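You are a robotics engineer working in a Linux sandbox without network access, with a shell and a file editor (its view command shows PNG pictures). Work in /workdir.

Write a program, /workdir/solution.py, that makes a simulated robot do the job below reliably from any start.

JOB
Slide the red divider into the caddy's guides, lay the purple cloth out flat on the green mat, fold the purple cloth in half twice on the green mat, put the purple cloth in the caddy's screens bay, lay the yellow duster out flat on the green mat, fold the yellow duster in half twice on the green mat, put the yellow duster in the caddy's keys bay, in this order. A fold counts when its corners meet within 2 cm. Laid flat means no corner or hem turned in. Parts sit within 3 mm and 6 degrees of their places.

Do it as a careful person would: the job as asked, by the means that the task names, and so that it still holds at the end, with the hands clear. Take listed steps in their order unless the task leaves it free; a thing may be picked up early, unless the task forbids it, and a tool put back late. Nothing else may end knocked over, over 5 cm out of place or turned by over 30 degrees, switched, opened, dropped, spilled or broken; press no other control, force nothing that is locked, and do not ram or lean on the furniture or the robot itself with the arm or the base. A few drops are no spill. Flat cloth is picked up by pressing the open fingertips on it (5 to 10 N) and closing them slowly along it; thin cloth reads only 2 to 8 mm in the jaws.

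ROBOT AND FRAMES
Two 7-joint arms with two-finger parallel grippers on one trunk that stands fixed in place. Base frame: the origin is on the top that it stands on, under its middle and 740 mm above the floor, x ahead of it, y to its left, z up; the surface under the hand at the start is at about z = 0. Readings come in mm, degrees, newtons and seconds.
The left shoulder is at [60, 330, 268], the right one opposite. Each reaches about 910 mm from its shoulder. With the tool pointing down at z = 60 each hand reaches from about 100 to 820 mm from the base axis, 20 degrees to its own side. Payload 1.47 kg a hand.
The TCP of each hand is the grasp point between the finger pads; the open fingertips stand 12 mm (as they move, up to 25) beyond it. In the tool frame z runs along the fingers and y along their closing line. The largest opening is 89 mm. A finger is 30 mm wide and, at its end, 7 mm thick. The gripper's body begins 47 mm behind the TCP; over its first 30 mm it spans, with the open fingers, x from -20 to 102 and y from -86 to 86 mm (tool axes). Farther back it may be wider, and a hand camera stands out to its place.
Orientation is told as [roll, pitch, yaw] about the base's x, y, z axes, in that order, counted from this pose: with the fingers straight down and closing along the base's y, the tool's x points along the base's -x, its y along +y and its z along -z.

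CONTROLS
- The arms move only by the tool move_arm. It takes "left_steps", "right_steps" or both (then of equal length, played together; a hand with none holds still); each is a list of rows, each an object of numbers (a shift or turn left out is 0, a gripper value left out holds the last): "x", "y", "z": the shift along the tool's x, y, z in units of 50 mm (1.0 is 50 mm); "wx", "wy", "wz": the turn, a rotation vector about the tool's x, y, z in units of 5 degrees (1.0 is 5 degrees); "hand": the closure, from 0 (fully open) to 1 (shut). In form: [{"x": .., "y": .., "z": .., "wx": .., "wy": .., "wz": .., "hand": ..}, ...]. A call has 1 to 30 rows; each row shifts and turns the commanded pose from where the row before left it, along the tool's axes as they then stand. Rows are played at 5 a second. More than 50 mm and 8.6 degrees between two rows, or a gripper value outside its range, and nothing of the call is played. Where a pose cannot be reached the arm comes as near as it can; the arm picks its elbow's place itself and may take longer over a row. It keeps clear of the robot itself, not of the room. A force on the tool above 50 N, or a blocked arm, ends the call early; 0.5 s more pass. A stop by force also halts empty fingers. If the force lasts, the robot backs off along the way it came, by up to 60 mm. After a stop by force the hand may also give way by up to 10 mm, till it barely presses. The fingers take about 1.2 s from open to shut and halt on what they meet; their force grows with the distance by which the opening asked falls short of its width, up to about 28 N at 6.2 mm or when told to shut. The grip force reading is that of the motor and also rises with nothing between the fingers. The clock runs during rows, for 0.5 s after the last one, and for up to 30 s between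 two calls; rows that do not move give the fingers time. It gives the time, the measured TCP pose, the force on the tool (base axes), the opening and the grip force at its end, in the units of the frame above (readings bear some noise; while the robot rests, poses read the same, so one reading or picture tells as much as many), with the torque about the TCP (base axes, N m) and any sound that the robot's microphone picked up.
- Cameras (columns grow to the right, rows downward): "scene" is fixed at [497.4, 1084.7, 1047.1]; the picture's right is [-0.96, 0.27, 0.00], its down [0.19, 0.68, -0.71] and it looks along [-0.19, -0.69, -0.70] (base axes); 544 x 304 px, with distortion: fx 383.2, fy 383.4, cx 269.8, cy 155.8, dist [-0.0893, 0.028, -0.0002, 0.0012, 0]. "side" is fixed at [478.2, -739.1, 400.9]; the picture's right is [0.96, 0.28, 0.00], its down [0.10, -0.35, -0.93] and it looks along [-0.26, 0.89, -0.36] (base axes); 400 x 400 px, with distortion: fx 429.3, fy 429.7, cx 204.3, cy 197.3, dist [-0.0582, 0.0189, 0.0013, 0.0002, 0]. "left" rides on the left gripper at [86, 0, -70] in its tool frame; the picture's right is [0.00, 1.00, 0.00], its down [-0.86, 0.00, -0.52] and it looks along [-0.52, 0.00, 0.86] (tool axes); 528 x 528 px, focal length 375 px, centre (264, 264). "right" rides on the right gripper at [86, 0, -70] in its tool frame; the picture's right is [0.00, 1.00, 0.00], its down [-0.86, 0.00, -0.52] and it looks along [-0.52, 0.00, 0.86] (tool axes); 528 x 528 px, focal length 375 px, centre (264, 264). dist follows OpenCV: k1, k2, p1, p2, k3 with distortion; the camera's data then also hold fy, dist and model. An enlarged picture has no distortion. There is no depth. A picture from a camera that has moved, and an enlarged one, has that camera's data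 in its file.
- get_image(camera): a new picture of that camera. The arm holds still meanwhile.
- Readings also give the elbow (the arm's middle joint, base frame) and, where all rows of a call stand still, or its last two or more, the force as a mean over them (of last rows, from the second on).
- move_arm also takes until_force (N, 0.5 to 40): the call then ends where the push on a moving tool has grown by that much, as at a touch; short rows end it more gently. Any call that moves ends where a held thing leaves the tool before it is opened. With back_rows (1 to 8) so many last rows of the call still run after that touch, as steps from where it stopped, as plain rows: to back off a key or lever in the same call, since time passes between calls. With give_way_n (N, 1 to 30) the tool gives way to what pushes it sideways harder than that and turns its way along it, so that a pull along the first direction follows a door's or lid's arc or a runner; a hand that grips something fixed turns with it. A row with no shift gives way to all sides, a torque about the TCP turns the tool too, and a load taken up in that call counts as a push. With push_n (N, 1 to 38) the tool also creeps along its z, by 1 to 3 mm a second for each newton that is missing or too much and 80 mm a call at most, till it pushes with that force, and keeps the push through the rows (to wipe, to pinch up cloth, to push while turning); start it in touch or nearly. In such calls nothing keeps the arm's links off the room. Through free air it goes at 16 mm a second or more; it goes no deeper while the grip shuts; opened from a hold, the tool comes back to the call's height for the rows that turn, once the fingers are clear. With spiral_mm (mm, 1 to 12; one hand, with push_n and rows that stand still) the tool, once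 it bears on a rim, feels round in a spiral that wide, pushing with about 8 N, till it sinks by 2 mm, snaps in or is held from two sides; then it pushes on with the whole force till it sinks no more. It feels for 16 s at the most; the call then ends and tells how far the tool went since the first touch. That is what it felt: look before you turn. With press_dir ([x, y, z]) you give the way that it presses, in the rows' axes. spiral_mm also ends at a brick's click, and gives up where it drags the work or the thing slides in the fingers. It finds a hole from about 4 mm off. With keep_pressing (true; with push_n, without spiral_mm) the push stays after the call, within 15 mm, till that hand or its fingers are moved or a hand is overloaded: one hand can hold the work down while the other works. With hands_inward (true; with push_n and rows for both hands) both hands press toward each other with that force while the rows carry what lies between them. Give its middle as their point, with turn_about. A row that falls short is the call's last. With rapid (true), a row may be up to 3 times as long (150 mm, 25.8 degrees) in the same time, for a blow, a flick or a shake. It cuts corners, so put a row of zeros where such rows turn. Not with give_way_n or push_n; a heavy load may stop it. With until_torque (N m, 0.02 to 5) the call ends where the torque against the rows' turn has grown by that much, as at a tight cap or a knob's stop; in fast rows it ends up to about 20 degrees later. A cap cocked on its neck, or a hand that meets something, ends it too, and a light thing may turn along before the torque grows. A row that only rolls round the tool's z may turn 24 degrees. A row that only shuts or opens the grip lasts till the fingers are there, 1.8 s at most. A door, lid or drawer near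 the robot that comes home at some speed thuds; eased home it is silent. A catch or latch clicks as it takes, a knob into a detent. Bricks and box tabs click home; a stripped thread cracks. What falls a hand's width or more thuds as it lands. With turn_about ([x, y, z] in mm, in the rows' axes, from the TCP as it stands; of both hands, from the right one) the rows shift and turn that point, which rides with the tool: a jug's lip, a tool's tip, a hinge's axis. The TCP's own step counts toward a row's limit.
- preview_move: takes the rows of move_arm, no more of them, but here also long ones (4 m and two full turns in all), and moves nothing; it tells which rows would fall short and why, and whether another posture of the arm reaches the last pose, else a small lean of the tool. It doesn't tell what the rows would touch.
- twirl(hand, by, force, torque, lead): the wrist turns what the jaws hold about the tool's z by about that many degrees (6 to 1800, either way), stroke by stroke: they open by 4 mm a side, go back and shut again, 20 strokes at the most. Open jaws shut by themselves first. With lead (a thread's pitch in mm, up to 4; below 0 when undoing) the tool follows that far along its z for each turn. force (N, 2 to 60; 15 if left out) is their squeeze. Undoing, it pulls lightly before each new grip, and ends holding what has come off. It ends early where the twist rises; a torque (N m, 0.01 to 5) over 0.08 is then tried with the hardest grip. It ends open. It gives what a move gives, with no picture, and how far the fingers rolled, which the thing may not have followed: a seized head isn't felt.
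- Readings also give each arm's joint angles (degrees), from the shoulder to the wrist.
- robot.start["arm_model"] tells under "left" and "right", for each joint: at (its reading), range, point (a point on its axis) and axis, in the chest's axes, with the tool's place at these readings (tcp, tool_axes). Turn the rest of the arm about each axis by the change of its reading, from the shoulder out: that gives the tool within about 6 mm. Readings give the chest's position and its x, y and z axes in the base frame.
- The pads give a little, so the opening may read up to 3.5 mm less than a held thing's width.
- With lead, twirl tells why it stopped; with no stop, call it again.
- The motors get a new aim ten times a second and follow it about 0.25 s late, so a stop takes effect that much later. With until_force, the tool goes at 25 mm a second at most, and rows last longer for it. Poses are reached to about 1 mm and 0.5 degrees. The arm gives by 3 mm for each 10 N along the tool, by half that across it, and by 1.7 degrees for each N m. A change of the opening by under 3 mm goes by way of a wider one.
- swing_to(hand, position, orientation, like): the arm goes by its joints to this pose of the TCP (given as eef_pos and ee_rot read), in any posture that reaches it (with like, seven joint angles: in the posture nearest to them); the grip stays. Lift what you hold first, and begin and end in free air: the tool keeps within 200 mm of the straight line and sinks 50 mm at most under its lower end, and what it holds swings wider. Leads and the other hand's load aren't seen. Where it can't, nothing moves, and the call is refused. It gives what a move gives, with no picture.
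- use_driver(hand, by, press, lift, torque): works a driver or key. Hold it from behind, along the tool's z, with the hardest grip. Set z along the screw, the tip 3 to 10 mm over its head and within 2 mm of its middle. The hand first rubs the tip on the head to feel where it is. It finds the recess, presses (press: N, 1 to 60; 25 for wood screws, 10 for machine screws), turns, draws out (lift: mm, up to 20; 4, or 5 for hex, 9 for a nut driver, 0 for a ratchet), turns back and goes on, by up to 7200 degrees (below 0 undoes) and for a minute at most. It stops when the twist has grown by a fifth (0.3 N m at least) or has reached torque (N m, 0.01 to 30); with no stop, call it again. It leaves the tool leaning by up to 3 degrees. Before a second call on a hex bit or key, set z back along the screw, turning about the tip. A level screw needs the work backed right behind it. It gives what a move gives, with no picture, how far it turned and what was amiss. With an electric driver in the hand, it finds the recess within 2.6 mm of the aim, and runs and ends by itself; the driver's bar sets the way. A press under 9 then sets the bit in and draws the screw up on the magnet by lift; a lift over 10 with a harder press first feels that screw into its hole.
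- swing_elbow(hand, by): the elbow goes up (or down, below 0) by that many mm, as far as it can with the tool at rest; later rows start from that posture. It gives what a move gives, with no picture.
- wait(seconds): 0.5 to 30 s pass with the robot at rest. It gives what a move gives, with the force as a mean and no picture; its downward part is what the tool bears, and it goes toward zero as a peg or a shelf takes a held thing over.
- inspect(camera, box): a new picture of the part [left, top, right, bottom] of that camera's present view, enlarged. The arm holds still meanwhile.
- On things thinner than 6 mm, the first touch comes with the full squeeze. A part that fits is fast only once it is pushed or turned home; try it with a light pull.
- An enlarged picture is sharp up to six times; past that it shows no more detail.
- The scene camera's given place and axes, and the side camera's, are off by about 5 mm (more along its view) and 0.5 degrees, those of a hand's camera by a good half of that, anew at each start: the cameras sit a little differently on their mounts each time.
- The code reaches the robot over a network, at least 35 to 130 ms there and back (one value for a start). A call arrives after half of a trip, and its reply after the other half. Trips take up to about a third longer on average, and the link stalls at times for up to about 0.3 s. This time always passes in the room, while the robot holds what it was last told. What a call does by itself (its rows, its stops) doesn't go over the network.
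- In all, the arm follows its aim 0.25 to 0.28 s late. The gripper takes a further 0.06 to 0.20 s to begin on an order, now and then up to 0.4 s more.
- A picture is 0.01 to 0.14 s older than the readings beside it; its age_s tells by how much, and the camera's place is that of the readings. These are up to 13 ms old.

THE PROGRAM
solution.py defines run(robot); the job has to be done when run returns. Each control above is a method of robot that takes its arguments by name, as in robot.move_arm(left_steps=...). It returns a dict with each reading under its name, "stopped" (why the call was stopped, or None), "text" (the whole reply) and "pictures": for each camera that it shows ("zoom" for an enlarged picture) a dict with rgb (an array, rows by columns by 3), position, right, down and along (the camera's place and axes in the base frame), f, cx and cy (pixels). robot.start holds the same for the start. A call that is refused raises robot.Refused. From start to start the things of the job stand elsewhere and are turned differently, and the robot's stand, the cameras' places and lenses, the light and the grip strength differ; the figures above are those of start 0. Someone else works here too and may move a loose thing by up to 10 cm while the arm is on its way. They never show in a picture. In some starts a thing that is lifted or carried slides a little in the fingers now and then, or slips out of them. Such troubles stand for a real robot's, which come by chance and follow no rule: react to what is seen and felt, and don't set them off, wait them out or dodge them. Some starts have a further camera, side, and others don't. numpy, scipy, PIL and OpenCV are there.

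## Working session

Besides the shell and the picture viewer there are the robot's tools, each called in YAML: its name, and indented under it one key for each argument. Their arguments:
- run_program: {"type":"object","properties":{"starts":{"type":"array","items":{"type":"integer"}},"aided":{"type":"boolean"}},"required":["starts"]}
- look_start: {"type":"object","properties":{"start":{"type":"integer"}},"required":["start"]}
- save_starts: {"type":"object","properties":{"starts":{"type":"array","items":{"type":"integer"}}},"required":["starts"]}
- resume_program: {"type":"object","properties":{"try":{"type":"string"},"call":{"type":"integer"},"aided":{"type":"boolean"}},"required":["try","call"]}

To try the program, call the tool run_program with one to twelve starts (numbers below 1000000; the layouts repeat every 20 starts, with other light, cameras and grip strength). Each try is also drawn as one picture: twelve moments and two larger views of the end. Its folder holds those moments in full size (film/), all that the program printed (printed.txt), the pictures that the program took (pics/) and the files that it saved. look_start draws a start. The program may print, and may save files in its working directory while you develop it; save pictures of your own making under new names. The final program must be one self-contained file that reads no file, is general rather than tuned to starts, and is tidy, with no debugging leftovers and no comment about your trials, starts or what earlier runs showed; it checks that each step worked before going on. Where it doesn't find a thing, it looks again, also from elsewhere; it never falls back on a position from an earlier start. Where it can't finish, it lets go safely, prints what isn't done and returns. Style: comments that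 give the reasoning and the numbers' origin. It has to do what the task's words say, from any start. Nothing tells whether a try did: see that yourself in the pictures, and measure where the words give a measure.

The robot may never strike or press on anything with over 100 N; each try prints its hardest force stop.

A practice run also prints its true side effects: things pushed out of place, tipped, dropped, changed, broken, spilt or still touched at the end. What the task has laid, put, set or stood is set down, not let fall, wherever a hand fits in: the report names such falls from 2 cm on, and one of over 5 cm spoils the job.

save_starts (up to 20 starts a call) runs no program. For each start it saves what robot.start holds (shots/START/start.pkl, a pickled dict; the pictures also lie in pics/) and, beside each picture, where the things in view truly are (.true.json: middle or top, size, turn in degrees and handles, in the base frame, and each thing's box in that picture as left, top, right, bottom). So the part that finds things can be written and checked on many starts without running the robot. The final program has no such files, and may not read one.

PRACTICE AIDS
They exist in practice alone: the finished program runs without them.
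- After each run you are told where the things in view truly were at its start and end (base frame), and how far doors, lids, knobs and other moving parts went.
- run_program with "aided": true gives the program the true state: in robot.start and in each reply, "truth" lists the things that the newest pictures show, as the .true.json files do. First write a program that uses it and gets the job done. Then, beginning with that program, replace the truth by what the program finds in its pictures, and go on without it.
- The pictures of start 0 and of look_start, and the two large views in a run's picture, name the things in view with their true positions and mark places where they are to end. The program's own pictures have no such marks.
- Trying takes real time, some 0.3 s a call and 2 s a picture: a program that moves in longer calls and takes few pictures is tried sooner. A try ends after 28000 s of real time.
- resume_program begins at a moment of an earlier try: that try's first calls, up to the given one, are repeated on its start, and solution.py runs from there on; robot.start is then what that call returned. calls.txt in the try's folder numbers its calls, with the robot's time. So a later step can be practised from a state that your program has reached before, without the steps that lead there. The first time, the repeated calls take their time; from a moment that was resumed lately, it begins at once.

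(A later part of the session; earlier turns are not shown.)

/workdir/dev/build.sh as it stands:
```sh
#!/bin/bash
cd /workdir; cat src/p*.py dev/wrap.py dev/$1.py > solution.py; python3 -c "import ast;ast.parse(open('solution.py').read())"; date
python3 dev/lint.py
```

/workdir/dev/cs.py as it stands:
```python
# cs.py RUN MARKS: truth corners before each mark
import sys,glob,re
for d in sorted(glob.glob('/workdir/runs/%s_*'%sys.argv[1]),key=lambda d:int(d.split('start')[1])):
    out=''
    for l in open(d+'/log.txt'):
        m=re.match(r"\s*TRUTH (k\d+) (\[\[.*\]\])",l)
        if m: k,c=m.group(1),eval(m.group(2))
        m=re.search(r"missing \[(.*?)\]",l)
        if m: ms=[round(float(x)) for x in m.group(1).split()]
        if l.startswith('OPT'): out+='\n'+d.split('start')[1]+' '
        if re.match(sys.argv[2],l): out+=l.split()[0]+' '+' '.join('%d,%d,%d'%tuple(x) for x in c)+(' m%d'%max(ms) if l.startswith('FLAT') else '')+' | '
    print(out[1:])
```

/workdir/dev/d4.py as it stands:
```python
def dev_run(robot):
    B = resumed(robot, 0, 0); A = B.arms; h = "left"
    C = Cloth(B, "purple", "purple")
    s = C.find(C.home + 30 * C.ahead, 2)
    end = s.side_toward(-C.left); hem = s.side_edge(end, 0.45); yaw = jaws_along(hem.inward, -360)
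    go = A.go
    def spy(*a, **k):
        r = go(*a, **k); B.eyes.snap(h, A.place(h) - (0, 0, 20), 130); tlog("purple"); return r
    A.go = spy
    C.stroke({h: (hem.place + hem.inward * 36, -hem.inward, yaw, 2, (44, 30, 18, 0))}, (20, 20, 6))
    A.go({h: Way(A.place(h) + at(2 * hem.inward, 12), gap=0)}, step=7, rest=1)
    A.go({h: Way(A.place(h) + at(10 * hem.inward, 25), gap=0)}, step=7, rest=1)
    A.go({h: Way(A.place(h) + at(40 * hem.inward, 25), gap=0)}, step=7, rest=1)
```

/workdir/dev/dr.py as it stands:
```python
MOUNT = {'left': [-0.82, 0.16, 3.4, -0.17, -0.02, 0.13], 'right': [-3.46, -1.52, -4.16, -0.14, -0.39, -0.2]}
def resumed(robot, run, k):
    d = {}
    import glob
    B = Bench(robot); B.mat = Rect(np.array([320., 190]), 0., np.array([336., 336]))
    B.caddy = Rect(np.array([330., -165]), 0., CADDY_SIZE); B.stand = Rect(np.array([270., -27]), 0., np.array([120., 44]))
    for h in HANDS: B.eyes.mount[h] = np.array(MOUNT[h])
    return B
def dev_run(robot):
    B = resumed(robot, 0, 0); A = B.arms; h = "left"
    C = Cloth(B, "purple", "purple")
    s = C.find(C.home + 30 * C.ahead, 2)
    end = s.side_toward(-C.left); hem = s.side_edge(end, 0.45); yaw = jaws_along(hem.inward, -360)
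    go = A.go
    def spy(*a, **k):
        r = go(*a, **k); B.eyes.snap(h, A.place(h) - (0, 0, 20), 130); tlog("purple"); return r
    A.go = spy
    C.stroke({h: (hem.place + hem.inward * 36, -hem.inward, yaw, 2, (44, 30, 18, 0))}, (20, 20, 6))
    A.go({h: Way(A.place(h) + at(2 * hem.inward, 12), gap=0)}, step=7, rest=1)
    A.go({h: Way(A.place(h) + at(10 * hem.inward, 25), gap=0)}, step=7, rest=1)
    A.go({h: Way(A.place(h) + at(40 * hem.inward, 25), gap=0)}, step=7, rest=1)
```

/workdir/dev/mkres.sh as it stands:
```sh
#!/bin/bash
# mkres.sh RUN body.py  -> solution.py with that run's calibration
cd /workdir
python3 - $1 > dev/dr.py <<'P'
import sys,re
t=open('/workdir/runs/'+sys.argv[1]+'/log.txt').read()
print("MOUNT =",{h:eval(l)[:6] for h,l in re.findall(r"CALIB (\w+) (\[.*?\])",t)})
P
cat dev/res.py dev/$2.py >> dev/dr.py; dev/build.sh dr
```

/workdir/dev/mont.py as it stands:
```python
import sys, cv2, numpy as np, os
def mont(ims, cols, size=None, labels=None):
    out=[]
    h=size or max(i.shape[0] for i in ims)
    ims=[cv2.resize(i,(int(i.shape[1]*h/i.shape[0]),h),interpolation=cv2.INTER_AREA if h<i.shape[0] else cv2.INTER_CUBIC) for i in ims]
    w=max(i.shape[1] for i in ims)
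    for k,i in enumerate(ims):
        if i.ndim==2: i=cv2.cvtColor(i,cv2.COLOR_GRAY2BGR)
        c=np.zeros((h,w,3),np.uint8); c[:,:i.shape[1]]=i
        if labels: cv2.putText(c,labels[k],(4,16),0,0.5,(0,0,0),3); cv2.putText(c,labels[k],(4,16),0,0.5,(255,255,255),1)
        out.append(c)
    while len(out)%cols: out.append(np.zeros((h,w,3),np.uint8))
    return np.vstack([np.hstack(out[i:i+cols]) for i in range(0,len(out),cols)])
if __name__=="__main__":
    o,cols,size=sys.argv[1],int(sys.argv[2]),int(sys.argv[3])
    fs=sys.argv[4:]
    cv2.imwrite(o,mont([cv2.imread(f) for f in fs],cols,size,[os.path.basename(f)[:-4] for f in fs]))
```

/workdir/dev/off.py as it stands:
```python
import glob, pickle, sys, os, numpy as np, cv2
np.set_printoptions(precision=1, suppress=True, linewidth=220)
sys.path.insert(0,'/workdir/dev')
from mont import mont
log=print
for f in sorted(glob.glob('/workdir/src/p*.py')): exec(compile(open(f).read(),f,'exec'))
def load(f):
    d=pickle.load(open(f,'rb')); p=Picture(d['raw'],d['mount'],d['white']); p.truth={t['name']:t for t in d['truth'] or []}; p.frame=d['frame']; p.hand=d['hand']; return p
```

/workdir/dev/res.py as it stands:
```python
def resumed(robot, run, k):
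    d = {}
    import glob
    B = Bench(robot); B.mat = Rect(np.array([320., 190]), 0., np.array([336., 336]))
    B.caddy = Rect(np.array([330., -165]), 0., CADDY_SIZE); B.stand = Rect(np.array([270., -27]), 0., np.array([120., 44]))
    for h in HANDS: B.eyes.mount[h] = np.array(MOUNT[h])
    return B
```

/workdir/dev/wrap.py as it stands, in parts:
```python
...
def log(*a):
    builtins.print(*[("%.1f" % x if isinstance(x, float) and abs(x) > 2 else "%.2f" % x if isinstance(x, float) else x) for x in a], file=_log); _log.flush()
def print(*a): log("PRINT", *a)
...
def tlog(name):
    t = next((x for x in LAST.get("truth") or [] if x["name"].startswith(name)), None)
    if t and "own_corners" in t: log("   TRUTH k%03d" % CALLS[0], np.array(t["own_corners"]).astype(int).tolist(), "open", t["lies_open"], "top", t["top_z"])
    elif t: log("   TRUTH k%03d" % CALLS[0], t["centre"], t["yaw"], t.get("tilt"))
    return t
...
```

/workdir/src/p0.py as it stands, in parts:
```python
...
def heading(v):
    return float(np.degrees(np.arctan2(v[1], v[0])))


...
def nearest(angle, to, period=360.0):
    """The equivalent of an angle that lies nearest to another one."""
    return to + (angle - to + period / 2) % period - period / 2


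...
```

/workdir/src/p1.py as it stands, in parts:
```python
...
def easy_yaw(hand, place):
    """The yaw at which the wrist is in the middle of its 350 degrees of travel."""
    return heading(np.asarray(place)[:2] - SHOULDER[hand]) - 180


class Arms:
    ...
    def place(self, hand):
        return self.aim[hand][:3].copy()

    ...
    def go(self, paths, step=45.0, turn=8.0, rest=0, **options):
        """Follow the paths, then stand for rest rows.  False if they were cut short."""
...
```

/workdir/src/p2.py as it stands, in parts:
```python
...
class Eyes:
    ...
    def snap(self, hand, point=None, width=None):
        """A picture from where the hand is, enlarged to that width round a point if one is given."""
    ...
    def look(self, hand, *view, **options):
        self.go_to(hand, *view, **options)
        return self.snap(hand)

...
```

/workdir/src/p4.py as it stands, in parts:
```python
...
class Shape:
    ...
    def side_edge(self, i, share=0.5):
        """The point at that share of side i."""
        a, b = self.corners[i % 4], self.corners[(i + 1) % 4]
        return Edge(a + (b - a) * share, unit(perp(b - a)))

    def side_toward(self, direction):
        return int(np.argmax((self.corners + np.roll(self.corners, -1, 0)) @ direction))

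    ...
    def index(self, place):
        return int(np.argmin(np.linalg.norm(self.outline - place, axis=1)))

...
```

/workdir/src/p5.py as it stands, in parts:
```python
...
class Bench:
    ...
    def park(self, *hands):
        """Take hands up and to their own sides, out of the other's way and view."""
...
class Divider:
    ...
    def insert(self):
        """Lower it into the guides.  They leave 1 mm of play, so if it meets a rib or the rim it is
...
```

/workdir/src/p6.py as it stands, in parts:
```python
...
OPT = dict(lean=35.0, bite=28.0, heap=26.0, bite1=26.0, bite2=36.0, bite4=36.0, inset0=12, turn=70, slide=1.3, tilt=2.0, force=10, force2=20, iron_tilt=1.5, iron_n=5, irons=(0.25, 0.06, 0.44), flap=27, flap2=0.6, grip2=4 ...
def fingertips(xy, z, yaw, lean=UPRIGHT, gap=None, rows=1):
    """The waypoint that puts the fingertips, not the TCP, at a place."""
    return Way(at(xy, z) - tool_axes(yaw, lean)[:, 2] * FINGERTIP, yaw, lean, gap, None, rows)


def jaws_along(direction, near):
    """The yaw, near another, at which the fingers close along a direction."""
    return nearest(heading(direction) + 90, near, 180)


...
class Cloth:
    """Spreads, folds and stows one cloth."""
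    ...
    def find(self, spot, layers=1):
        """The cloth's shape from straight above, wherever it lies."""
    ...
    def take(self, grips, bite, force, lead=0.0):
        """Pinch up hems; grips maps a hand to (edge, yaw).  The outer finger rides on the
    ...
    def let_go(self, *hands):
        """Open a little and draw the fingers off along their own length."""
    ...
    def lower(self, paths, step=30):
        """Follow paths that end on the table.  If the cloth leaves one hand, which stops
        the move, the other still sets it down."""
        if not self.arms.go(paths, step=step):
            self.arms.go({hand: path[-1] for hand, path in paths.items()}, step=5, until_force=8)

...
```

View /workdir/tmp/m.png

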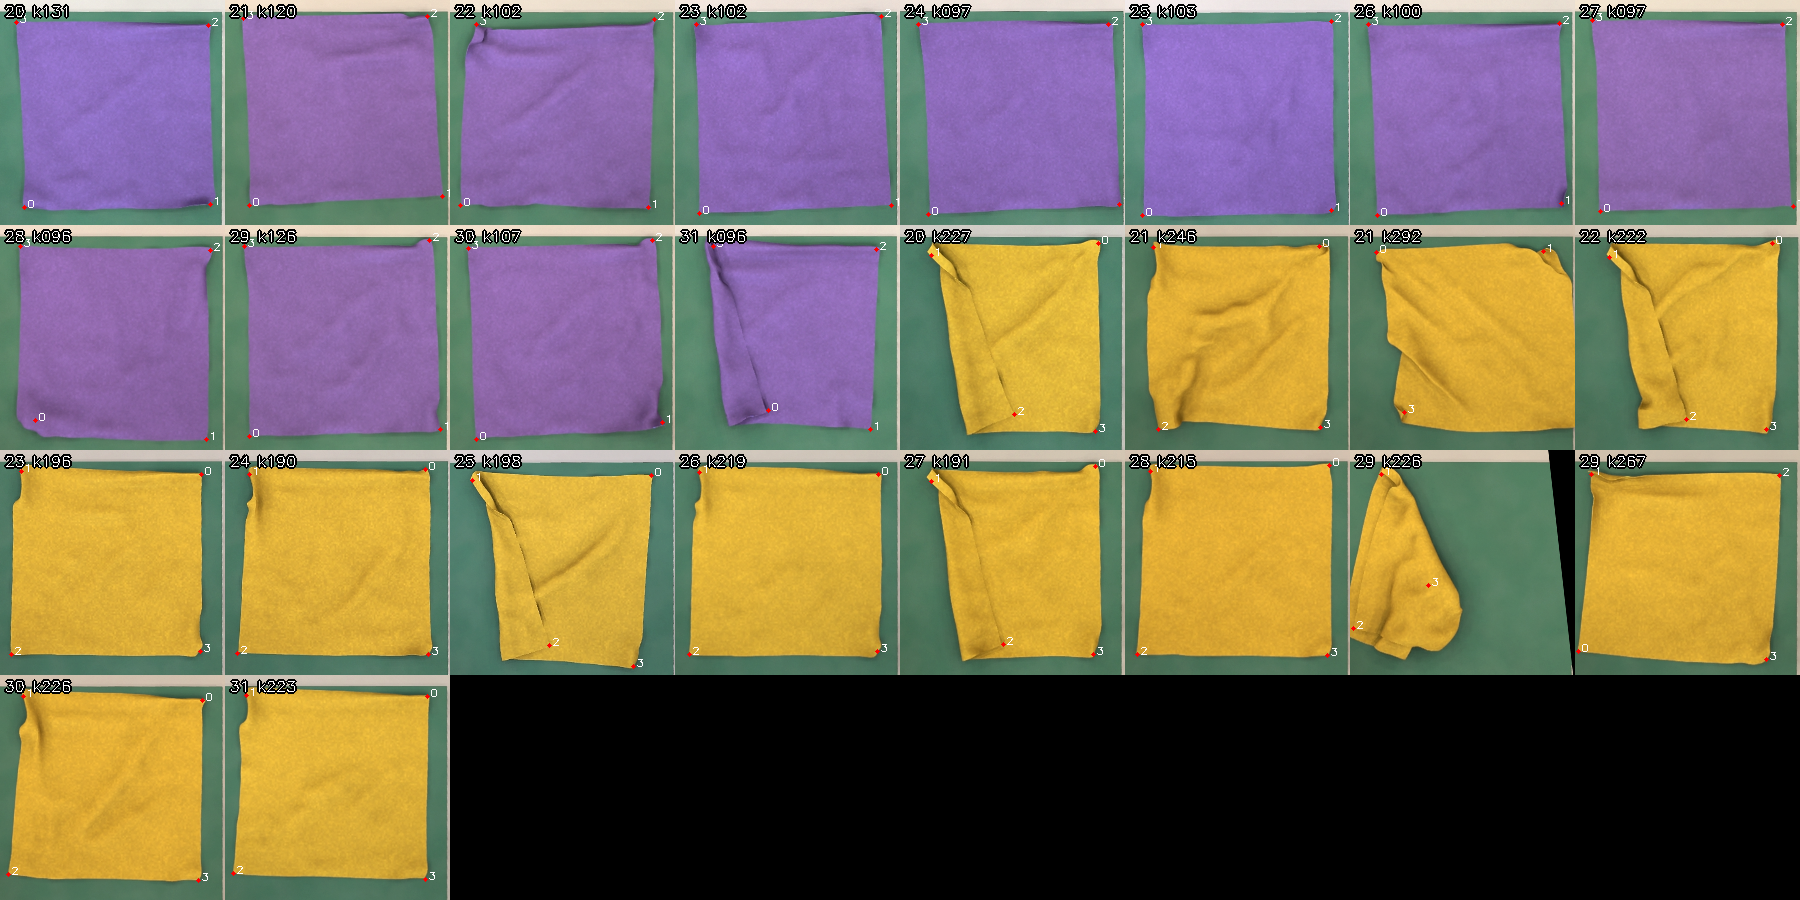

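```bash
cd /workdir && cat > dev/jaws.py <<'E'
import sys; sys.path.insert(0,'/workdir/dev')
from stages import *
ims=[];L=[]
for d in sorted(glob.glob('/workdir/runs/%s_*'%sys.argv[1]),key=lambda d:int(d.split('start')[1])):
    for l in open(d+'/log.txt'):
        if l.startswith('OPT'): o=l[4:].strip()
        if l.startswith('TAKE'): g=l.split()[-1][:-1]
        m=re.match(sys.argv[2]+r" (k\d+)",l)
        if m:
            i=np.ascontiguousarray(load(d+'/'+m.group(1)+'.pkl').raw['rgb'][:,:,::-1]); i=cv2.convertScaleAbs(i,alpha=min(1.8,235/np.percentile(i,99)))
            ims.append(i); L.append(d.split('start')[1]+' '+o+' g'+g)
cv2.imwrite('/workdir/tmp/m.png',mont(ims,int(sys.argv[3]),int(sys.argv[4]),L))
E
python3 dev/jaws.py 044 JAWS 7 260; python3 dev/cs.py 044 "FOLD1|JAWS" | grep JAWS
```

```text
20 FOLD1 291,316,3 295,70,14 297,63,14 293,318,3 | JAWS 291,316,3 295,117,25 297,99,18 293,318,3 | 
20 FOLD1 292,319,3 308,301,7 297,61,13 295,64,14 | JAWS 292,319,3 308,301,7 319,90,39 306,103,29 | 
21 FOLD1 293,62,3 291,65,9 297,314,22 300,306,3 | JAWS 305,101,29 318,110,49 297,314,22 300,306,3 | 
22 FOLD1 290,316,15 289,316,3 321,73,3 304,72,31 | JAWS 290,316,16 289,316,3 307,109,20 305,108,38 | 
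22 FOLD1 324,80,3 294,70,28 290,319,6 291,318,3 | JAWS 315,100,9 313,95,40 290,318,5 291,318,3 | 
23 FOLD1 291,318,3 292,66,13 296,64,12 290,317,3 | JAWS 291,318,3 301,86,17 303,87,14 290,317,3 | 
23 FOLD1 301,313,29 303,310,3 303,60,4 295,77,21 | JAWS 302,313,28 303,310,3 295,94,18 299,113,30 | 
24 FOLD1 290,317,3 294,67,16 297,67,12 291,318,3 | JAWS 290,317,3 304,83,16 308,79,14 291,318,3 | 
24 FOLD1 295,59,5 291,314,7 293,318,13 293,66,6 | JAWS 294,91,3 291,314,7 293,318,13 309,87,18 | 
25 FOLD1 293,314,3 291,66,4 291,62,3 311,312,3 | JAWS 293,314,3 300,95,24 302,95,23 311,312,3 | 
25 FOLD1 290,317,3 308,307,5 294,62,14 297,64,11 | JAWS 290,317,3 307,307,5 298,95,26 298,92,18 | 
26 FOLD1 294,60,3 293,63,4 292,311,16 291,314,3 | JAWS 295,103,23 302,99,42 290,310,16 291,314,3 | 
26 FOLD1 297,306,21 293,311,3 293,58,3 299,72,14 | JAWS 297,305,21 293,311,3 310,77,3 308,100,32 | 
27 FOLD1 291,318,4 291,62,13 294,67,10 290,318,3 | JAWS 291,317,4 300,100,20 305,98,14 290,318,3 | 
28 FOLD1 302,313,29 295,312,3 310,54,3 297,64,3 | JAWS 303,313,29 295,312,3 304,96,14 295,95,37 | 
28 FOLD1 291,61,3 299,306,11 295,316,13 292,69,4 | JAWS 309,72,20 299,306,11 295,316,13 305,89,21 | 
29 FOLD1 290,318,3 295,67,6 293,68,5 291,320,3 | JAWS 290,318,3 306,86,20 306,85,18 291,320,3 | 
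30 FOLD1 299,62,3 298,70,24 298,317,5 290,313,3 | JAWS 305,99,22 315,98,30 298,316,5 290,313,3 | 
31 FOLD1 295,318,14 290,308,3 320,62,3 296,74,7 | JAWS 295,318,14 291,308,3 314,91,13 298,87,27 | 
31 FOLD1 319,65,6 304,308,11 293,317,8 296,66,3 | JAWS 317,107,14 304,308,10 293,317,8 296,104,26 | 
```

View /workdir/tmp/m.png

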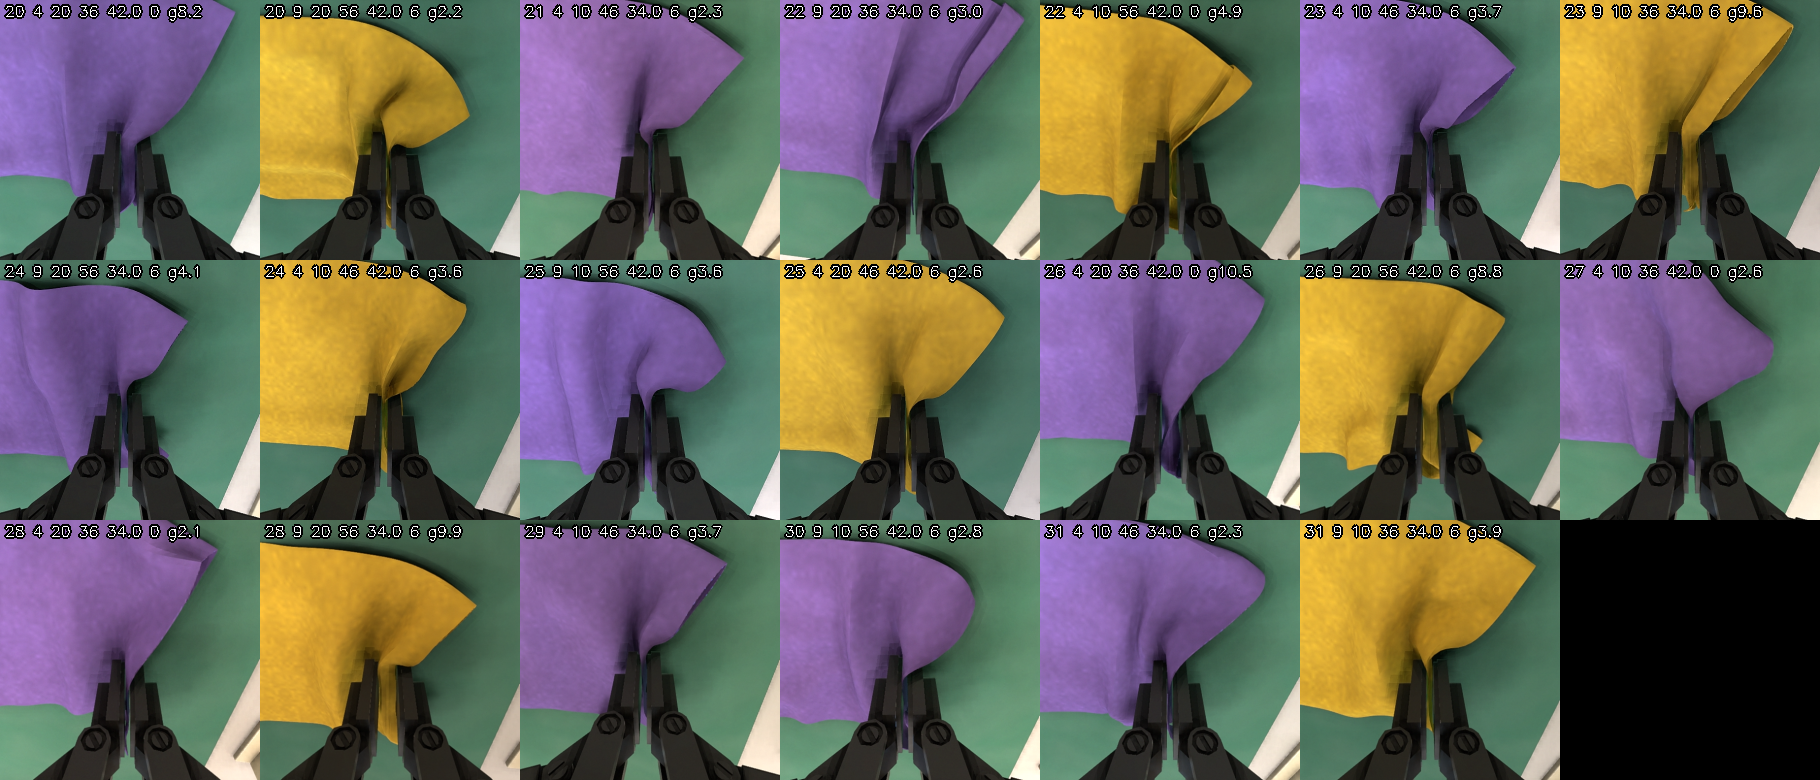

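```bash
cd /workdir && python3 - <<'E'
import glob,re,numpy as np
for d in sorted(glob.glob('runs/044_*')):
    o=d[-2:]+' '
    for l in open(d+'/log.txt'):
        if l.startswith('TAKE'): o+='/'.join('%.1f'%g for g in eval(l[l.index('{'):]).values())+' '
        elif re.match('DRAG|PLAN|FLAT|FOLD|STOWED',l): o+=l[0]+l[3:5].strip().lower()+' '
        elif 'STOP' in l and 'by as much' not in l: o+='!'+l.split('STOP')[1].split()[1]+' '
    print(o)
E
python3 dev/cs.py 044 "FOLD2|HANG|STOWED" | grep -E "^(23|24|25|27|29|30|31) FOLD2"; grep -h STOP runs/044_*/log.txt | grep -v "by as much" | sed 's/.*STOP//' | cut -c1-110 | sort | uniq -c; grep -h SHORT runs/044_*/log.txt | cut -c1-700 | head -3
```

```text
20 Dg 1.8 2.1 2.0 Ft 2.0/2.0 Fd1 8.2 Fd2 9.4 Swe Dg 2.1 2.4 1.5 Pn 1.9/2.1 Pn !in 0.0/1.5 1.8 Ft 1.8/2.2 Fd1 2.2 Fd2 7.6 Swe 
21 Dg 1.6 1.6 1.8 Pn 2.2/2.0 Ft 2.2/2.1 Fd1 2.3 Fd2 2.8 Swe Dg 2.3 !in 0.1 2.5 2.3 Pn !in !in Dg 1.5 1.9 !in 2.1 Pn 2.5/1.8 Pn 2.0/1.9 
22 Dg 2.4 1.2 1.9 Pn 1.9/2.0 Ft 1.8/2.0 Fd1 3.0 Fd2 3.1 Swe Dg 2.1 2.5 2.4 Pn 1.8/2.3 Ft 2.0/1.9 Fd1 4.9 Fd2 2.6 Swe 
23 Dg 1.4 1.7 1.5 Ft 2.0/1.9 Fd1 3.7 Fd2 8.6 Swe Dg 2.4 2.0 2.1 Pn 2.3/2.1 Ft 1.6/1.8 Fd1 9.6 Fd2 2.0 Swe 
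24 Dg 1.6 1.9 2.2 Ft 2.0/2.1 Fd1 4.1 Fd2 7.8 Swe Dg 1.9 1.4 2.2 Pn 2.5/1.4 Pn 2.3/1.7 Ft 1.9/2.1 Fd1 3.6 Fd2 3.0 Swe 
25 Dg 1.4 1.8 1.5 Ft 2.1/2.0 Fd1 3.6 Fd2 8.8 Swe Dg 2.3 1.9 1.5 Pn 1.6/9.3 Pn 1.8/1.7 Ft 1.4/1.6 Fd1 2.6 Fd2 4.6 Swe 
26 Dg 1.6 0.8 2.0 Pn 1.6/2.2 Ft 2.1/1.9 Fd1 10.5 Fd2 8.0 Swe Dg 2.1 2.1 1.9 Pn 2.3/2.2 Ft 2.0/2.1 Fd1 8.8 Fd2 3.4 Swe 
27 Dg 1.5 1.6 2.0 Ft 2.2/2.2 Fd1 2.6 Fd2 8.9 Swe Dg 1.9 2.2 2.4 Pn 1.9/8.4 Pn !in 2.2/1.5 Pn 2.4/1.9 
28 Dg 1.6 1.5 Pn 2.0/2.7 !in Ft !in 2.0/1.9 Fd1 2.1 Fd2 6.2 Swe Dg 1.7 2.3 1.5 Pn 1.9/1.9 Pn 2.5/2.0 Ft !in 2.0/1.8 Fd1 9.9 Fd2 2.9 Swe 
29 Dg 1.9 9.1 1.5 Ft 1.9/2.3 Fd1 3.7 Fd2 3.3 Swe Dg 2.2 1.6 0.1 1.6 !in Dg 1.9 2.5 2.3 Pn 1.6/2.0 Pn 2.1/2.0 
30 Dg 1.7 1.8 2.4 Pn 1.7/2.0 Ft 2.1/2.4 Fd1 2.8 Fd2 10.6 Swe Dg 2.4 8.7 !in 2.2 Pn !in 3.0/2.2 Pn 2.0/2.1 Pn 2.5/2.3 
31 Dg 2.0 2.3 2.0 Pn 2.0/2.1 Ft 1.9/1.8 Fd1 2.3 Fd2 10.1 Swe Dg 1.9 2.6 2.0 Ft 1.5/2.2 Fd1 3.9 Fd2 9.8 Swe 
23 FOLD2 292,320,3 290,327,7 291,323,9 290,317,3 | HANG 220,-64,23 197,-31,24 158,-66,88 212,-91,55 | STOWED 207,-78,26 207,-78,33 154,-122,6 181,-103,5 | 
23 FOLD2 297,327,13 302,306,3 271,167,3 290,320,6 | HANG 468,62,11 409,-66,31 375,2,117 378,30,5 | STOWED 406,-28,48 389,-78,29 334,-180,20 365,-76,67 | 
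24 FOLD2 290,319,3 295,325,8 292,321,8 292,318,3 | HANG 188,-74,56 189,-51,50 173,-36,81 176,-74,62 | STOWED 178,-92,5 189,-89,16 172,-110,6 175,-100,5 | 
24 FOLD2 288,339,12 291,315,3 296,323,3 298,339,9 | HANG 353,-25,76 369,-56,87 352,-37,100 360,-29,76 | STOWED 357,-101,14 358,-128,5 353,-131,6 362,-102,13 | 
25 FOLD2 291,326,3 294,329,12 291,327,12 318,318,3 | HANG 269,7,1 283,10,8 171,-38,73 203,-63,52 | STOWED 258,-41,41 271,-58,65 156,-119,10 181,-92,6 | 
25 FOLD2 290,317,3 305,304,4 291,329,7 288,317,3 | HANG 360,-55,79 371,-45,90 361,-22,71 357,-27,85 | STOWED 353,-116,5 368,-128,6 355,-103,15 354,-115,13 | 
27 FOLD2 291,319,3 293,360,12 292,348,17 290,318,3 | HANG 187,-47,88 186,-43,51 187,-26,63 188,-48,85 | STOWED 180,-123,5 184,-84,15 184,-93,17 178,-128,5 | 
29 FOLD2 290,319,3 292,331,9 291,321,11 291,320,3 | HANG 169,-46,89 189,-23,76 176,-24,95 169,-55,84 | STOWED 170,-119,5 192,-102,14 182,-117,13 172,-118,5 | 
30 FOLD2 296,334,12 300,339,6 296,316,3 290,313,3 | HANG 173,-29,74 180,-42,67 181,-46,77 188,-54,72 | STOWED 175,-102,22 178,-97,10 177,-109,5 180,-107,5 | 
31 FOLD2 294,320,4 290,308,3 299,315,21 289,319,4 | HANG 192,-65,63 184,-91,60 180,-45,76 187,-59,63 | STOWED 166,-117,8 195,-124,5 173,-118,23 170,-114,6 | 
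31 FOLD2 295,334,10 304,314,3 292,322,3 289,334,13 | HANG 369,-46,72 379,-52,76 362,-49,76 372,-36,65 | STOWED 364,-102,9 365,-114,7 357,-115,7 367,-101,18 | 
      1  stopped in row 10 (right hand): the held thing left the tool; the commanded pose is now the measured one 
      1  stopped in row 11 (left hand): the force on the tool passed its limit at 50 N (the readings are from after th
      1  stopped in row 11 (right hand): the arm was blocked; the commanded pose is now the measured one SHORT t: 549.
      1  stopped in row 2 (left hand): the arm was blocked (arm near the other arm); the commanded pose is now the mea
      3  stopped in row 2 (right hand): the held thing left the tool; the commanded pose is now the measured one SHORT
      1  stopped in row 3 (right hand): the arm was blocked (upper arm on the robot's body); the commanded pose is now
      1  stopped in row 3 (right hand): the held thing left the tool; the commanded pose is now the measured one 
      1  stopped in row 5 (left hand): the force on the tool passed its limit at 50 N (the readings are from after the
      1  stopped in row 5 (right hand): the held thing left the tool; the commanded pose is now the measured one 
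      1  stopped in row 9 (left hand): the force on the tool passed its limit at 50 N (the readings are from after the
  mv#26 27 t=53.1 T=40 r [ 255.2  386.8  236.2 -138.5  -10.7   -9.5] e[  14.2 -537.3  -69.6] F[ 0.4 -0.6 -0.7] o89.0   SHORT t: 53.1 | left_eef_pos: [351.4, 518.9, 261.0] | left_ee_rot: [-0.1, 0.0, -146.9] | left_contact_force: [-0.1, 0.0, 0.8] | left_ft_torque: [0.01, 0.0, 0.01] | left_opening: 88.8 | left_grip_force: 0.1 | left_joint angles: [-17.5, -25.8, -13.2, 135.6, -6.1, 69.8, 5.8] | left_elbow: [-19.9, 319.7, 551.2] | right_eef_pos: [255.2, 386.8, 236.2] | right_ee_rot: [0.0, 14.3, -138.5] | right_contact_force: [0.4, -0.6, -0.7] | rig[[-90.4, -66.5, 120.6, 26.3, 46.8, 85.7, 25.1]]
  mv#32 25 t=67.6 T=49 r [ 287.2  346.   281.9 -123.2   -1.1   -9.1] e[  63.9 -526.9  -23.9] F[-0.2 -0.3  1.1] o89.0   SHORT t: 67.6 | left_eef_pos: [350.9, 519.5, 260.6] | left_ee_rot: [-0.2, 0.1, -146.8] | left_contact_force: [-0.1, -0.4, -0.7] | left_ft_torque: [0.0, 0.02, -0.01] | left_opening: 88.8 | left_grip_force: 0.1 | left_joint angles: [-16.5, -26.0, -14.1, 135.7, -6.7, 69.7, 6.3] | left_elbow: [-25.6, 318.4, 552.9] | right_eef_pos: [287.2, 346.0, 281.9] | right_ee_rot: [-4.1, 8.2, -123.5] | right_contact_force: [-0.2, -0.3, 1.1] | [[-99.3, -61.1, 127.4, 23.4, 49.0, 94.9, 5.6]]
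  mv#88 30 t=145.7 T=113 l [208.9 583.  104.3  41.3  -1.5   1.3] e[ 0.5  0.5 61.3] F[ 0.2 -0.6 -0.3] o33.5   SHORT t: 145.7 | left_eef_pos: [208.9, 583.0, 104.3] | left_ee_rot: [-2.0, -0.3, 41.3] | left_contact_force: [0.2, -0.6, -0.3] | left_ft_torque: [0.01, -0.01, -0.01] | left_opening: 33.5 | left_grip_force: 0.1 | left_joint angles: [-77.8, -23.6, 18.6, 161.3, 13.9, 42.5, 150.2] | left_elbow: [58.2, 256.8, 552.0] | right_eef_pos: [349.5, -139.7, 259.7] | right_ee_rot: [0.1, -0.2, -146.8] | right_contact_force: [-0.9, 0.0, -0.5[[-77.8, -23.6, 18.6, 161.3, 13.9, 42.5, 150.2]]
```

```bash
cd /workdir && cat > dev/st.py <<'E'
def try_stow(robot, side, share, bite, force, lead, lean_end=0.0, tilt=2.0, colour="purple"):
    B = resumed(robot, 0, 0); A = B.arms; h = "right"; C = Cloth(B, colour, colour); end = -1
    p = C.find(np.array([355., 255]), 4); log("FOLD2")
    B.park("left"); OPT["tilt"] = tilt
    e = p.side_edge(p.side_toward(np.array(side, float)), share)
    bay = B.bay(end); way = -C.left
    turn = nearest(heading(way) - heading(-e.inward), 10)
    yaw = jaws_along(e.inward, easy_yaw(h, p.middle) - turn / 2 + (40 if abs(turn) < 30 else 0))
    C.take({h: (e, yaw)}, bite, force, lead)
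    B.eyes.snap(h, A.place(h) - (0, 0, 20), 150); tlog(colour); log("JAWS")
    start = A.place(h)[:2]
    A.go({h: [fingertips(start + e.inward * s, z, yaw) for s, z in ((10, 50), (45, 95), (80, 170))]}, step=20)
    yaw += turn
    A.go({h: fingertips(bay.middle - way * 115, 170, yaw)}, step=30, rest=2)
    B.eyes.look("left", np.array([430., 80, 200]), heading([190, 130]) - 180, -35); tlog(colour); log("HANG")
    B.park("left")
    C.lower({h: [fingertips(bay.middle + way * s, z, yaw, way * lean_end * min(1, i / 3)) for i, (s, z) in enumerate(C.STOWING)]}, 12)
    C.let_go(h)
    C.find(bay.middle, 4); log("STOWED")
E
cat > dev/t.sh <<'E'
#!/bin/bash
# t.sh RUN lib 'call'
cd /workdir; (cat dev/$2.py; echo "def dev_run(robot): $3") > dev/d4.py; dev/mkres.sh $1 d4 | head -1
E
chmod +x dev/t.sh; dev/t.sh 044_start24 st 'try_stow(robot, (0,-1), .5, 23, 10, 2)'
```

```text
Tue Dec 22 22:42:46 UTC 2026Exception ignored on flushing sys.stdout:
BrokenPipeError: [Errno 32] Broken pipe
```

resume_program:
  try: "044_start24"
  call: 132
  aided: true

```text
start 24: the program ran to its end; ended at 325 s after 20 calls; force stops 0; side effects: none; picture: runs/045_start24/film.png
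truly, at the start (base frame, mm): red divider middle [227.0, -31.0, 34.0], turned 3.0 degrees; purple cloth middle [248.0, 497.0, 20.0], its own corners [[263.0, 506.0, 1.0], [242.0, 410.0, 1.0], [242.0, 420.0, 2.0], [193.0, 580.0, 1.0]], 21% lying open; green mat top [320.0, 190.0, 2.0], turned 90.0 degrees; caddy's screens bay top [240.0, -165.0, 4.0], turned -90.0 degrees; yellow duster middle [456.0, 494.0, 20.0], its own corners [[497.0, 484.0, 1.0], [463.0, 382.0, 1.0], [393.0, 466.0, 38.0], [493.0, 584.0, 1.0]], 28% lying open; caddy's keys bay top [420.0, -165.0, 4.0], turned -90.0 degrees; divider stand middle [227.0, -31.0, 11.0], turned 3.0 degrees; cleaning caddy middle [330.0, -165.0, 23.0], turned -90.0 degrees
truly, at the end (base frame, mm): red divider middle [330.0, -164.0, 33.0], turned 90.0 degrees; purple cloth middle [236.0, -153.0, 7.0], its own corners [[176.0, -93.0, 5.0], [175.0, -92.0, 11.0], [175.0, -95.0, 14.0], [175.0, -97.0, 5.0]], 26% lying open; green mat top [320.0, 190.0, 2.0], turned 90.0 degrees; caddy's screens bay top [241.0, -165.0, 4.0], turned -90.0 degrees; yellow duster middle [456.0, 494.0, 20.0], its own corners [[497.0, 484.0, 1.0], [463.0, 382.0, 1.0], [393.0, 466.0, 38.0], [493.0, 584.0, 1.0]], 28% lying open; caddy's keys bay top [421.0, -165.0, 4.0], turned -90.0 degrees; divider stand middle [227.0, -32.0, 11.0], turned 3.0 degrees; cleaning caddy middle [331.0, -165.0, 23.0], turned -90.0 degrees; lead plug middle [188.0, -398.0, 7.0], turned 0.0 degrees; lead plug middle [260.0, -408.0, 7.0], turned 0.0 degrees; lead plug middle [224.0, -448.0, 7.0], turned 0.0 degrees; lead plug middle [296.0, -428.0, 7.0], turned 0.0 degrees; lead plug middle [152.0, -458.0, 7.0], turned 0.0 degrees
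```

```bash
cd /workdir && dev/t.sh 044_start24 st 'try_stow(robot, (1,0), .5, 25, 10, 2)'
```

```text
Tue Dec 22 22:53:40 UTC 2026Exception ignored on flushing sys.stdout:
BrokenPipeError: [Errno 32] Broken pipe
```

resume_program:
  try: "044_start24"
  call: 132
  aided: true

```text
start 24: the program ran to its end; ended at 321 s after 20 calls; force stops 0; side effects: none; picture: runs/046_start24/film.png
truly, at the start (base frame, mm): red divider middle [227.0, -31.0, 34.0], turned 3.0 degrees; purple cloth middle [248.0, 497.0, 20.0], its own corners [[263.0, 506.0, 1.0], [242.0, 410.0, 1.0], [242.0, 420.0, 2.0], [193.0, 580.0, 1.0]], 21% lying open; green mat top [320.0, 190.0, 2.0], turned 90.0 degrees; caddy's screens bay top [240.0, -165.0, 4.0], turned -90.0 degrees; yellow duster middle [456.0, 494.0, 20.0], its own corners [[497.0, 484.0, 1.0], [463.0, 382.0, 1.0], [393.0, 466.0, 38.0], [493.0, 584.0, 1.0]], 28% lying open; caddy's keys bay top [420.0, -165.0, 4.0], turned -90.0 degrees; divider stand middle [227.0, -31.0, 11.0], turned 3.0 degrees; cleaning caddy middle [330.0, -165.0, 23.0], turned -90.0 degrees
truly, at the end (base frame, mm): red divider middle [330.0, -164.0, 33.0], turned 90.0 degrees; purple cloth middle [218.0, -140.0, 16.0], its own corners [[205.0, -56.0, 49.0], [269.0, -89.0, 9.0], [310.0, -108.0, 5.0], [195.0, -54.0, 50.0]], 30% lying open; green mat top [320.0, 190.0, 2.0], turned 90.0 degrees; caddy's screens bay top [241.0, -165.0, 4.0], turned -90.0 degrees; yellow duster middle [456.0, 494.0, 20.0], its own corners [[497.0, 484.0, 1.0], [463.0, 382.0, 1.0], [393.0, 466.0, 38.0], [493.0, 584.0, 1.0]], 28% lying open; caddy's keys bay top [421.0, -165.0, 4.0], turned -90.0 degrees; divider stand middle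 [227.0, -32.0, 11.0], turned 3.0 degrees; cleaning caddy middle [331.0, -165.0, 23.0], turned -90.0 degrees; lead plug middle [188.0, -398.0, 7.0], turned 0.0 degrees; lead plug middle [260.0, -408.0, 7.0], turned 0.0 degrees; lead plug middle [224.0, -448.0, 7.0], turned 0.0 degrees; lead plug middle [296.0, -428.0, 7.0], turned 0.0 degrees; lead plug middle [152.0, -458.0, 7.0], turned 0.0 degrees
```

```bash
cd /workdir && dev/t.sh 044_start24 st 'try_stow(robot, (-1,0), .3, 27, 10, 2)'
```

```text
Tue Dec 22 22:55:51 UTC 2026Exception ignored on flushing sys.stdout:
BrokenPipeError: [Errno 32] Broken pipe
```

resume_program:
  try: "044_start24"
  call: 132
  aided: true

```text
start 24: the program ran to its end; ended at 328 s after 24 calls; force stops 0; side effects: none; picture: runs/047_start24/film.png
truly, at the start (base frame, mm): red divider middle [227.0, -31.0, 34.0], turned 3.0 degrees; purple cloth middle [248.0, 497.0, 20.0], its own corners [[263.0, 506.0, 1.0], [242.0, 410.0, 1.0], [242.0, 420.0, 2.0], [193.0, 580.0, 1.0]], 21% lying open; green mat top [320.0, 190.0, 2.0], turned 90.0 degrees; caddy's screens bay top [240.0, -165.0, 4.0], turned -90.0 degrees; yellow duster middle [456.0, 494.0, 20.0], its own corners [[497.0, 484.0, 1.0], [463.0, 382.0, 1.0], [393.0, 466.0, 38.0], [493.0, 584.0, 1.0]], 28% lying open; caddy's keys bay top [420.0, -165.0, 4.0], turned -90.0 degrees; divider stand middle [227.0, -31.0, 11.0], turned 3.0 degrees; cleaning caddy middle [330.0, -165.0, 23.0], turned -90.0 degrees
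truly, at the end (base frame, mm): red divider middle [330.0, -164.0, 33.0], turned 90.0 degrees; purple cloth middle [253.0, -129.0, 19.0], its own corners [[178.0, -78.0, 46.0], [204.0, -227.0, 5.0], [205.0, -227.0, 6.0], [180.0, -79.0, 39.0]], 31% lying open; green mat top [320.0, 190.0, 2.0], turned 90.0 degrees; caddy's screens bay top [241.0, -165.0, 4.0], turned -90.0 degrees; yellow duster middle [456.0, 494.0, 20.0], its own corners [[497.0, 484.0, 1.0], [463.0, 382.0, 1.0], [393.0, 466.0, 38.0], [493.0, 584.0, 1.0]], 28% lying open; caddy's keys bay top [421.0, -165.0, 4.0], turned -90.0 degrees; cleaning caddy middle [331.0, -165.0, 23.0], turned -90.0 degrees; divider stand middle [227.0, -32.0, 11.0], turned 3.0 degrees; lead plug middle [188.0, -398.0, 7.0], turned 0.0 degrees; lead plug middle [260.0, -408.0, 7.0], turned 0.0 degrees; lead plug middle [296.0, -428.0, 7.0], turned 0.0 degrees
```

```bash
cd /workdir; cat > dev/pics.py <<'E'
# pics.py n cols size RUN...: the last n pictures of tries
import sys,glob; sys.path.insert(0,'/workdir/dev')
from mont import *
fs=[f for r in sys.argv[4:] for f in sorted(glob.glob('/workdir/runs/%s*/pics/*.png'%r))[-int(sys.argv[1]):]]
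ims=[cv2.imread(f) for f in fs]; ims=[cv2.convertScaleAbs(i,alpha=min(1.8,235/np.percentile(i,99))) for i in ims]
cv2.imwrite('/workdir/tmp/m.png',mont(ims,int(sys.argv[2]),int(sys.argv[3]),[f[14:17]+' '+os.path.basename(f)[:-4] for f in fs]))
E
for r in 045 046 047; do python3 dev/sum.py $r; grep -hE "TAKE|TRUTH" runs/$r*/log.txt; done; python3 dev/pics.py 3 6 310 045 046 047
```

```text
24 F2:9 (32) ST:9 T610
   TRUTH k004 [[290, 319, 3], [295, 325, 8], [292, 321, 8], [292, 318, 3]] open 0.27 top 16.0
TAKE 23 {'right': 3.3}
   TRUTH k011 [[292, 326, 3], [296, 335, 6], [294, 332, 7], [291, 319, 3]] open 0.25 top 29.0
   TRUTH k015 [[193, -59, 54], [181, -32, 57], [177, -32, 61], [184, -60, 56]] open 0.07 top 184.0
   TRUTH k020 [[176, -93, 5], [175, -92, 11], [175, -95, 14], [175, -97, 5]] open 0.26 top 19.0
24 F2:9 (120) ST:134 T103
   TRUTH k004 [[290, 319, 3], [295, 325, 8], [292, 321, 8], [292, 318, 3]] open 0.27 top 16.0
TAKE 25 {'right': 2.0}
   TRUTH k011 [[290, 319, 4], [289, 321, 8], [288, 318, 8], [292, 318, 3]] open 0.24 top 32.0
   TRUTH k015 [[196, -16, 10], [255, -49, 48], [290, -44, 63], [185, -13, 13]] open 0.12 top 187.0
   TRUTH k020 [[205, -56, 49], [269, -89, 9], [310, -108, 5], [195, -54, 50]] open 0.30 top 58.0
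24 F2:9 (172) ST:156 T101
   TRUTH k004 [[290, 319, 3], [295, 325, 8], [292, 321, 8], [292, 318, 3]] open 0.27 top 16.0
TAKE 27 {'right': 10.0}
   TRUTH k011 [[316, 316, 15], [316, 323, 20], [319, 322, 22], [309, 303, 7]] open 0.24 top 31.0
   TRUTH k015 [[207, -16, 11], [208, -63, 174], [208, -59, 178], [204, -22, 19]] open 0.13 top 190.0
   TRUTH k024 [[178, -78, 46], [204, -227, 5], [205, -227, 6], [180, -79, 39]] open 0.31 top 53.0
```

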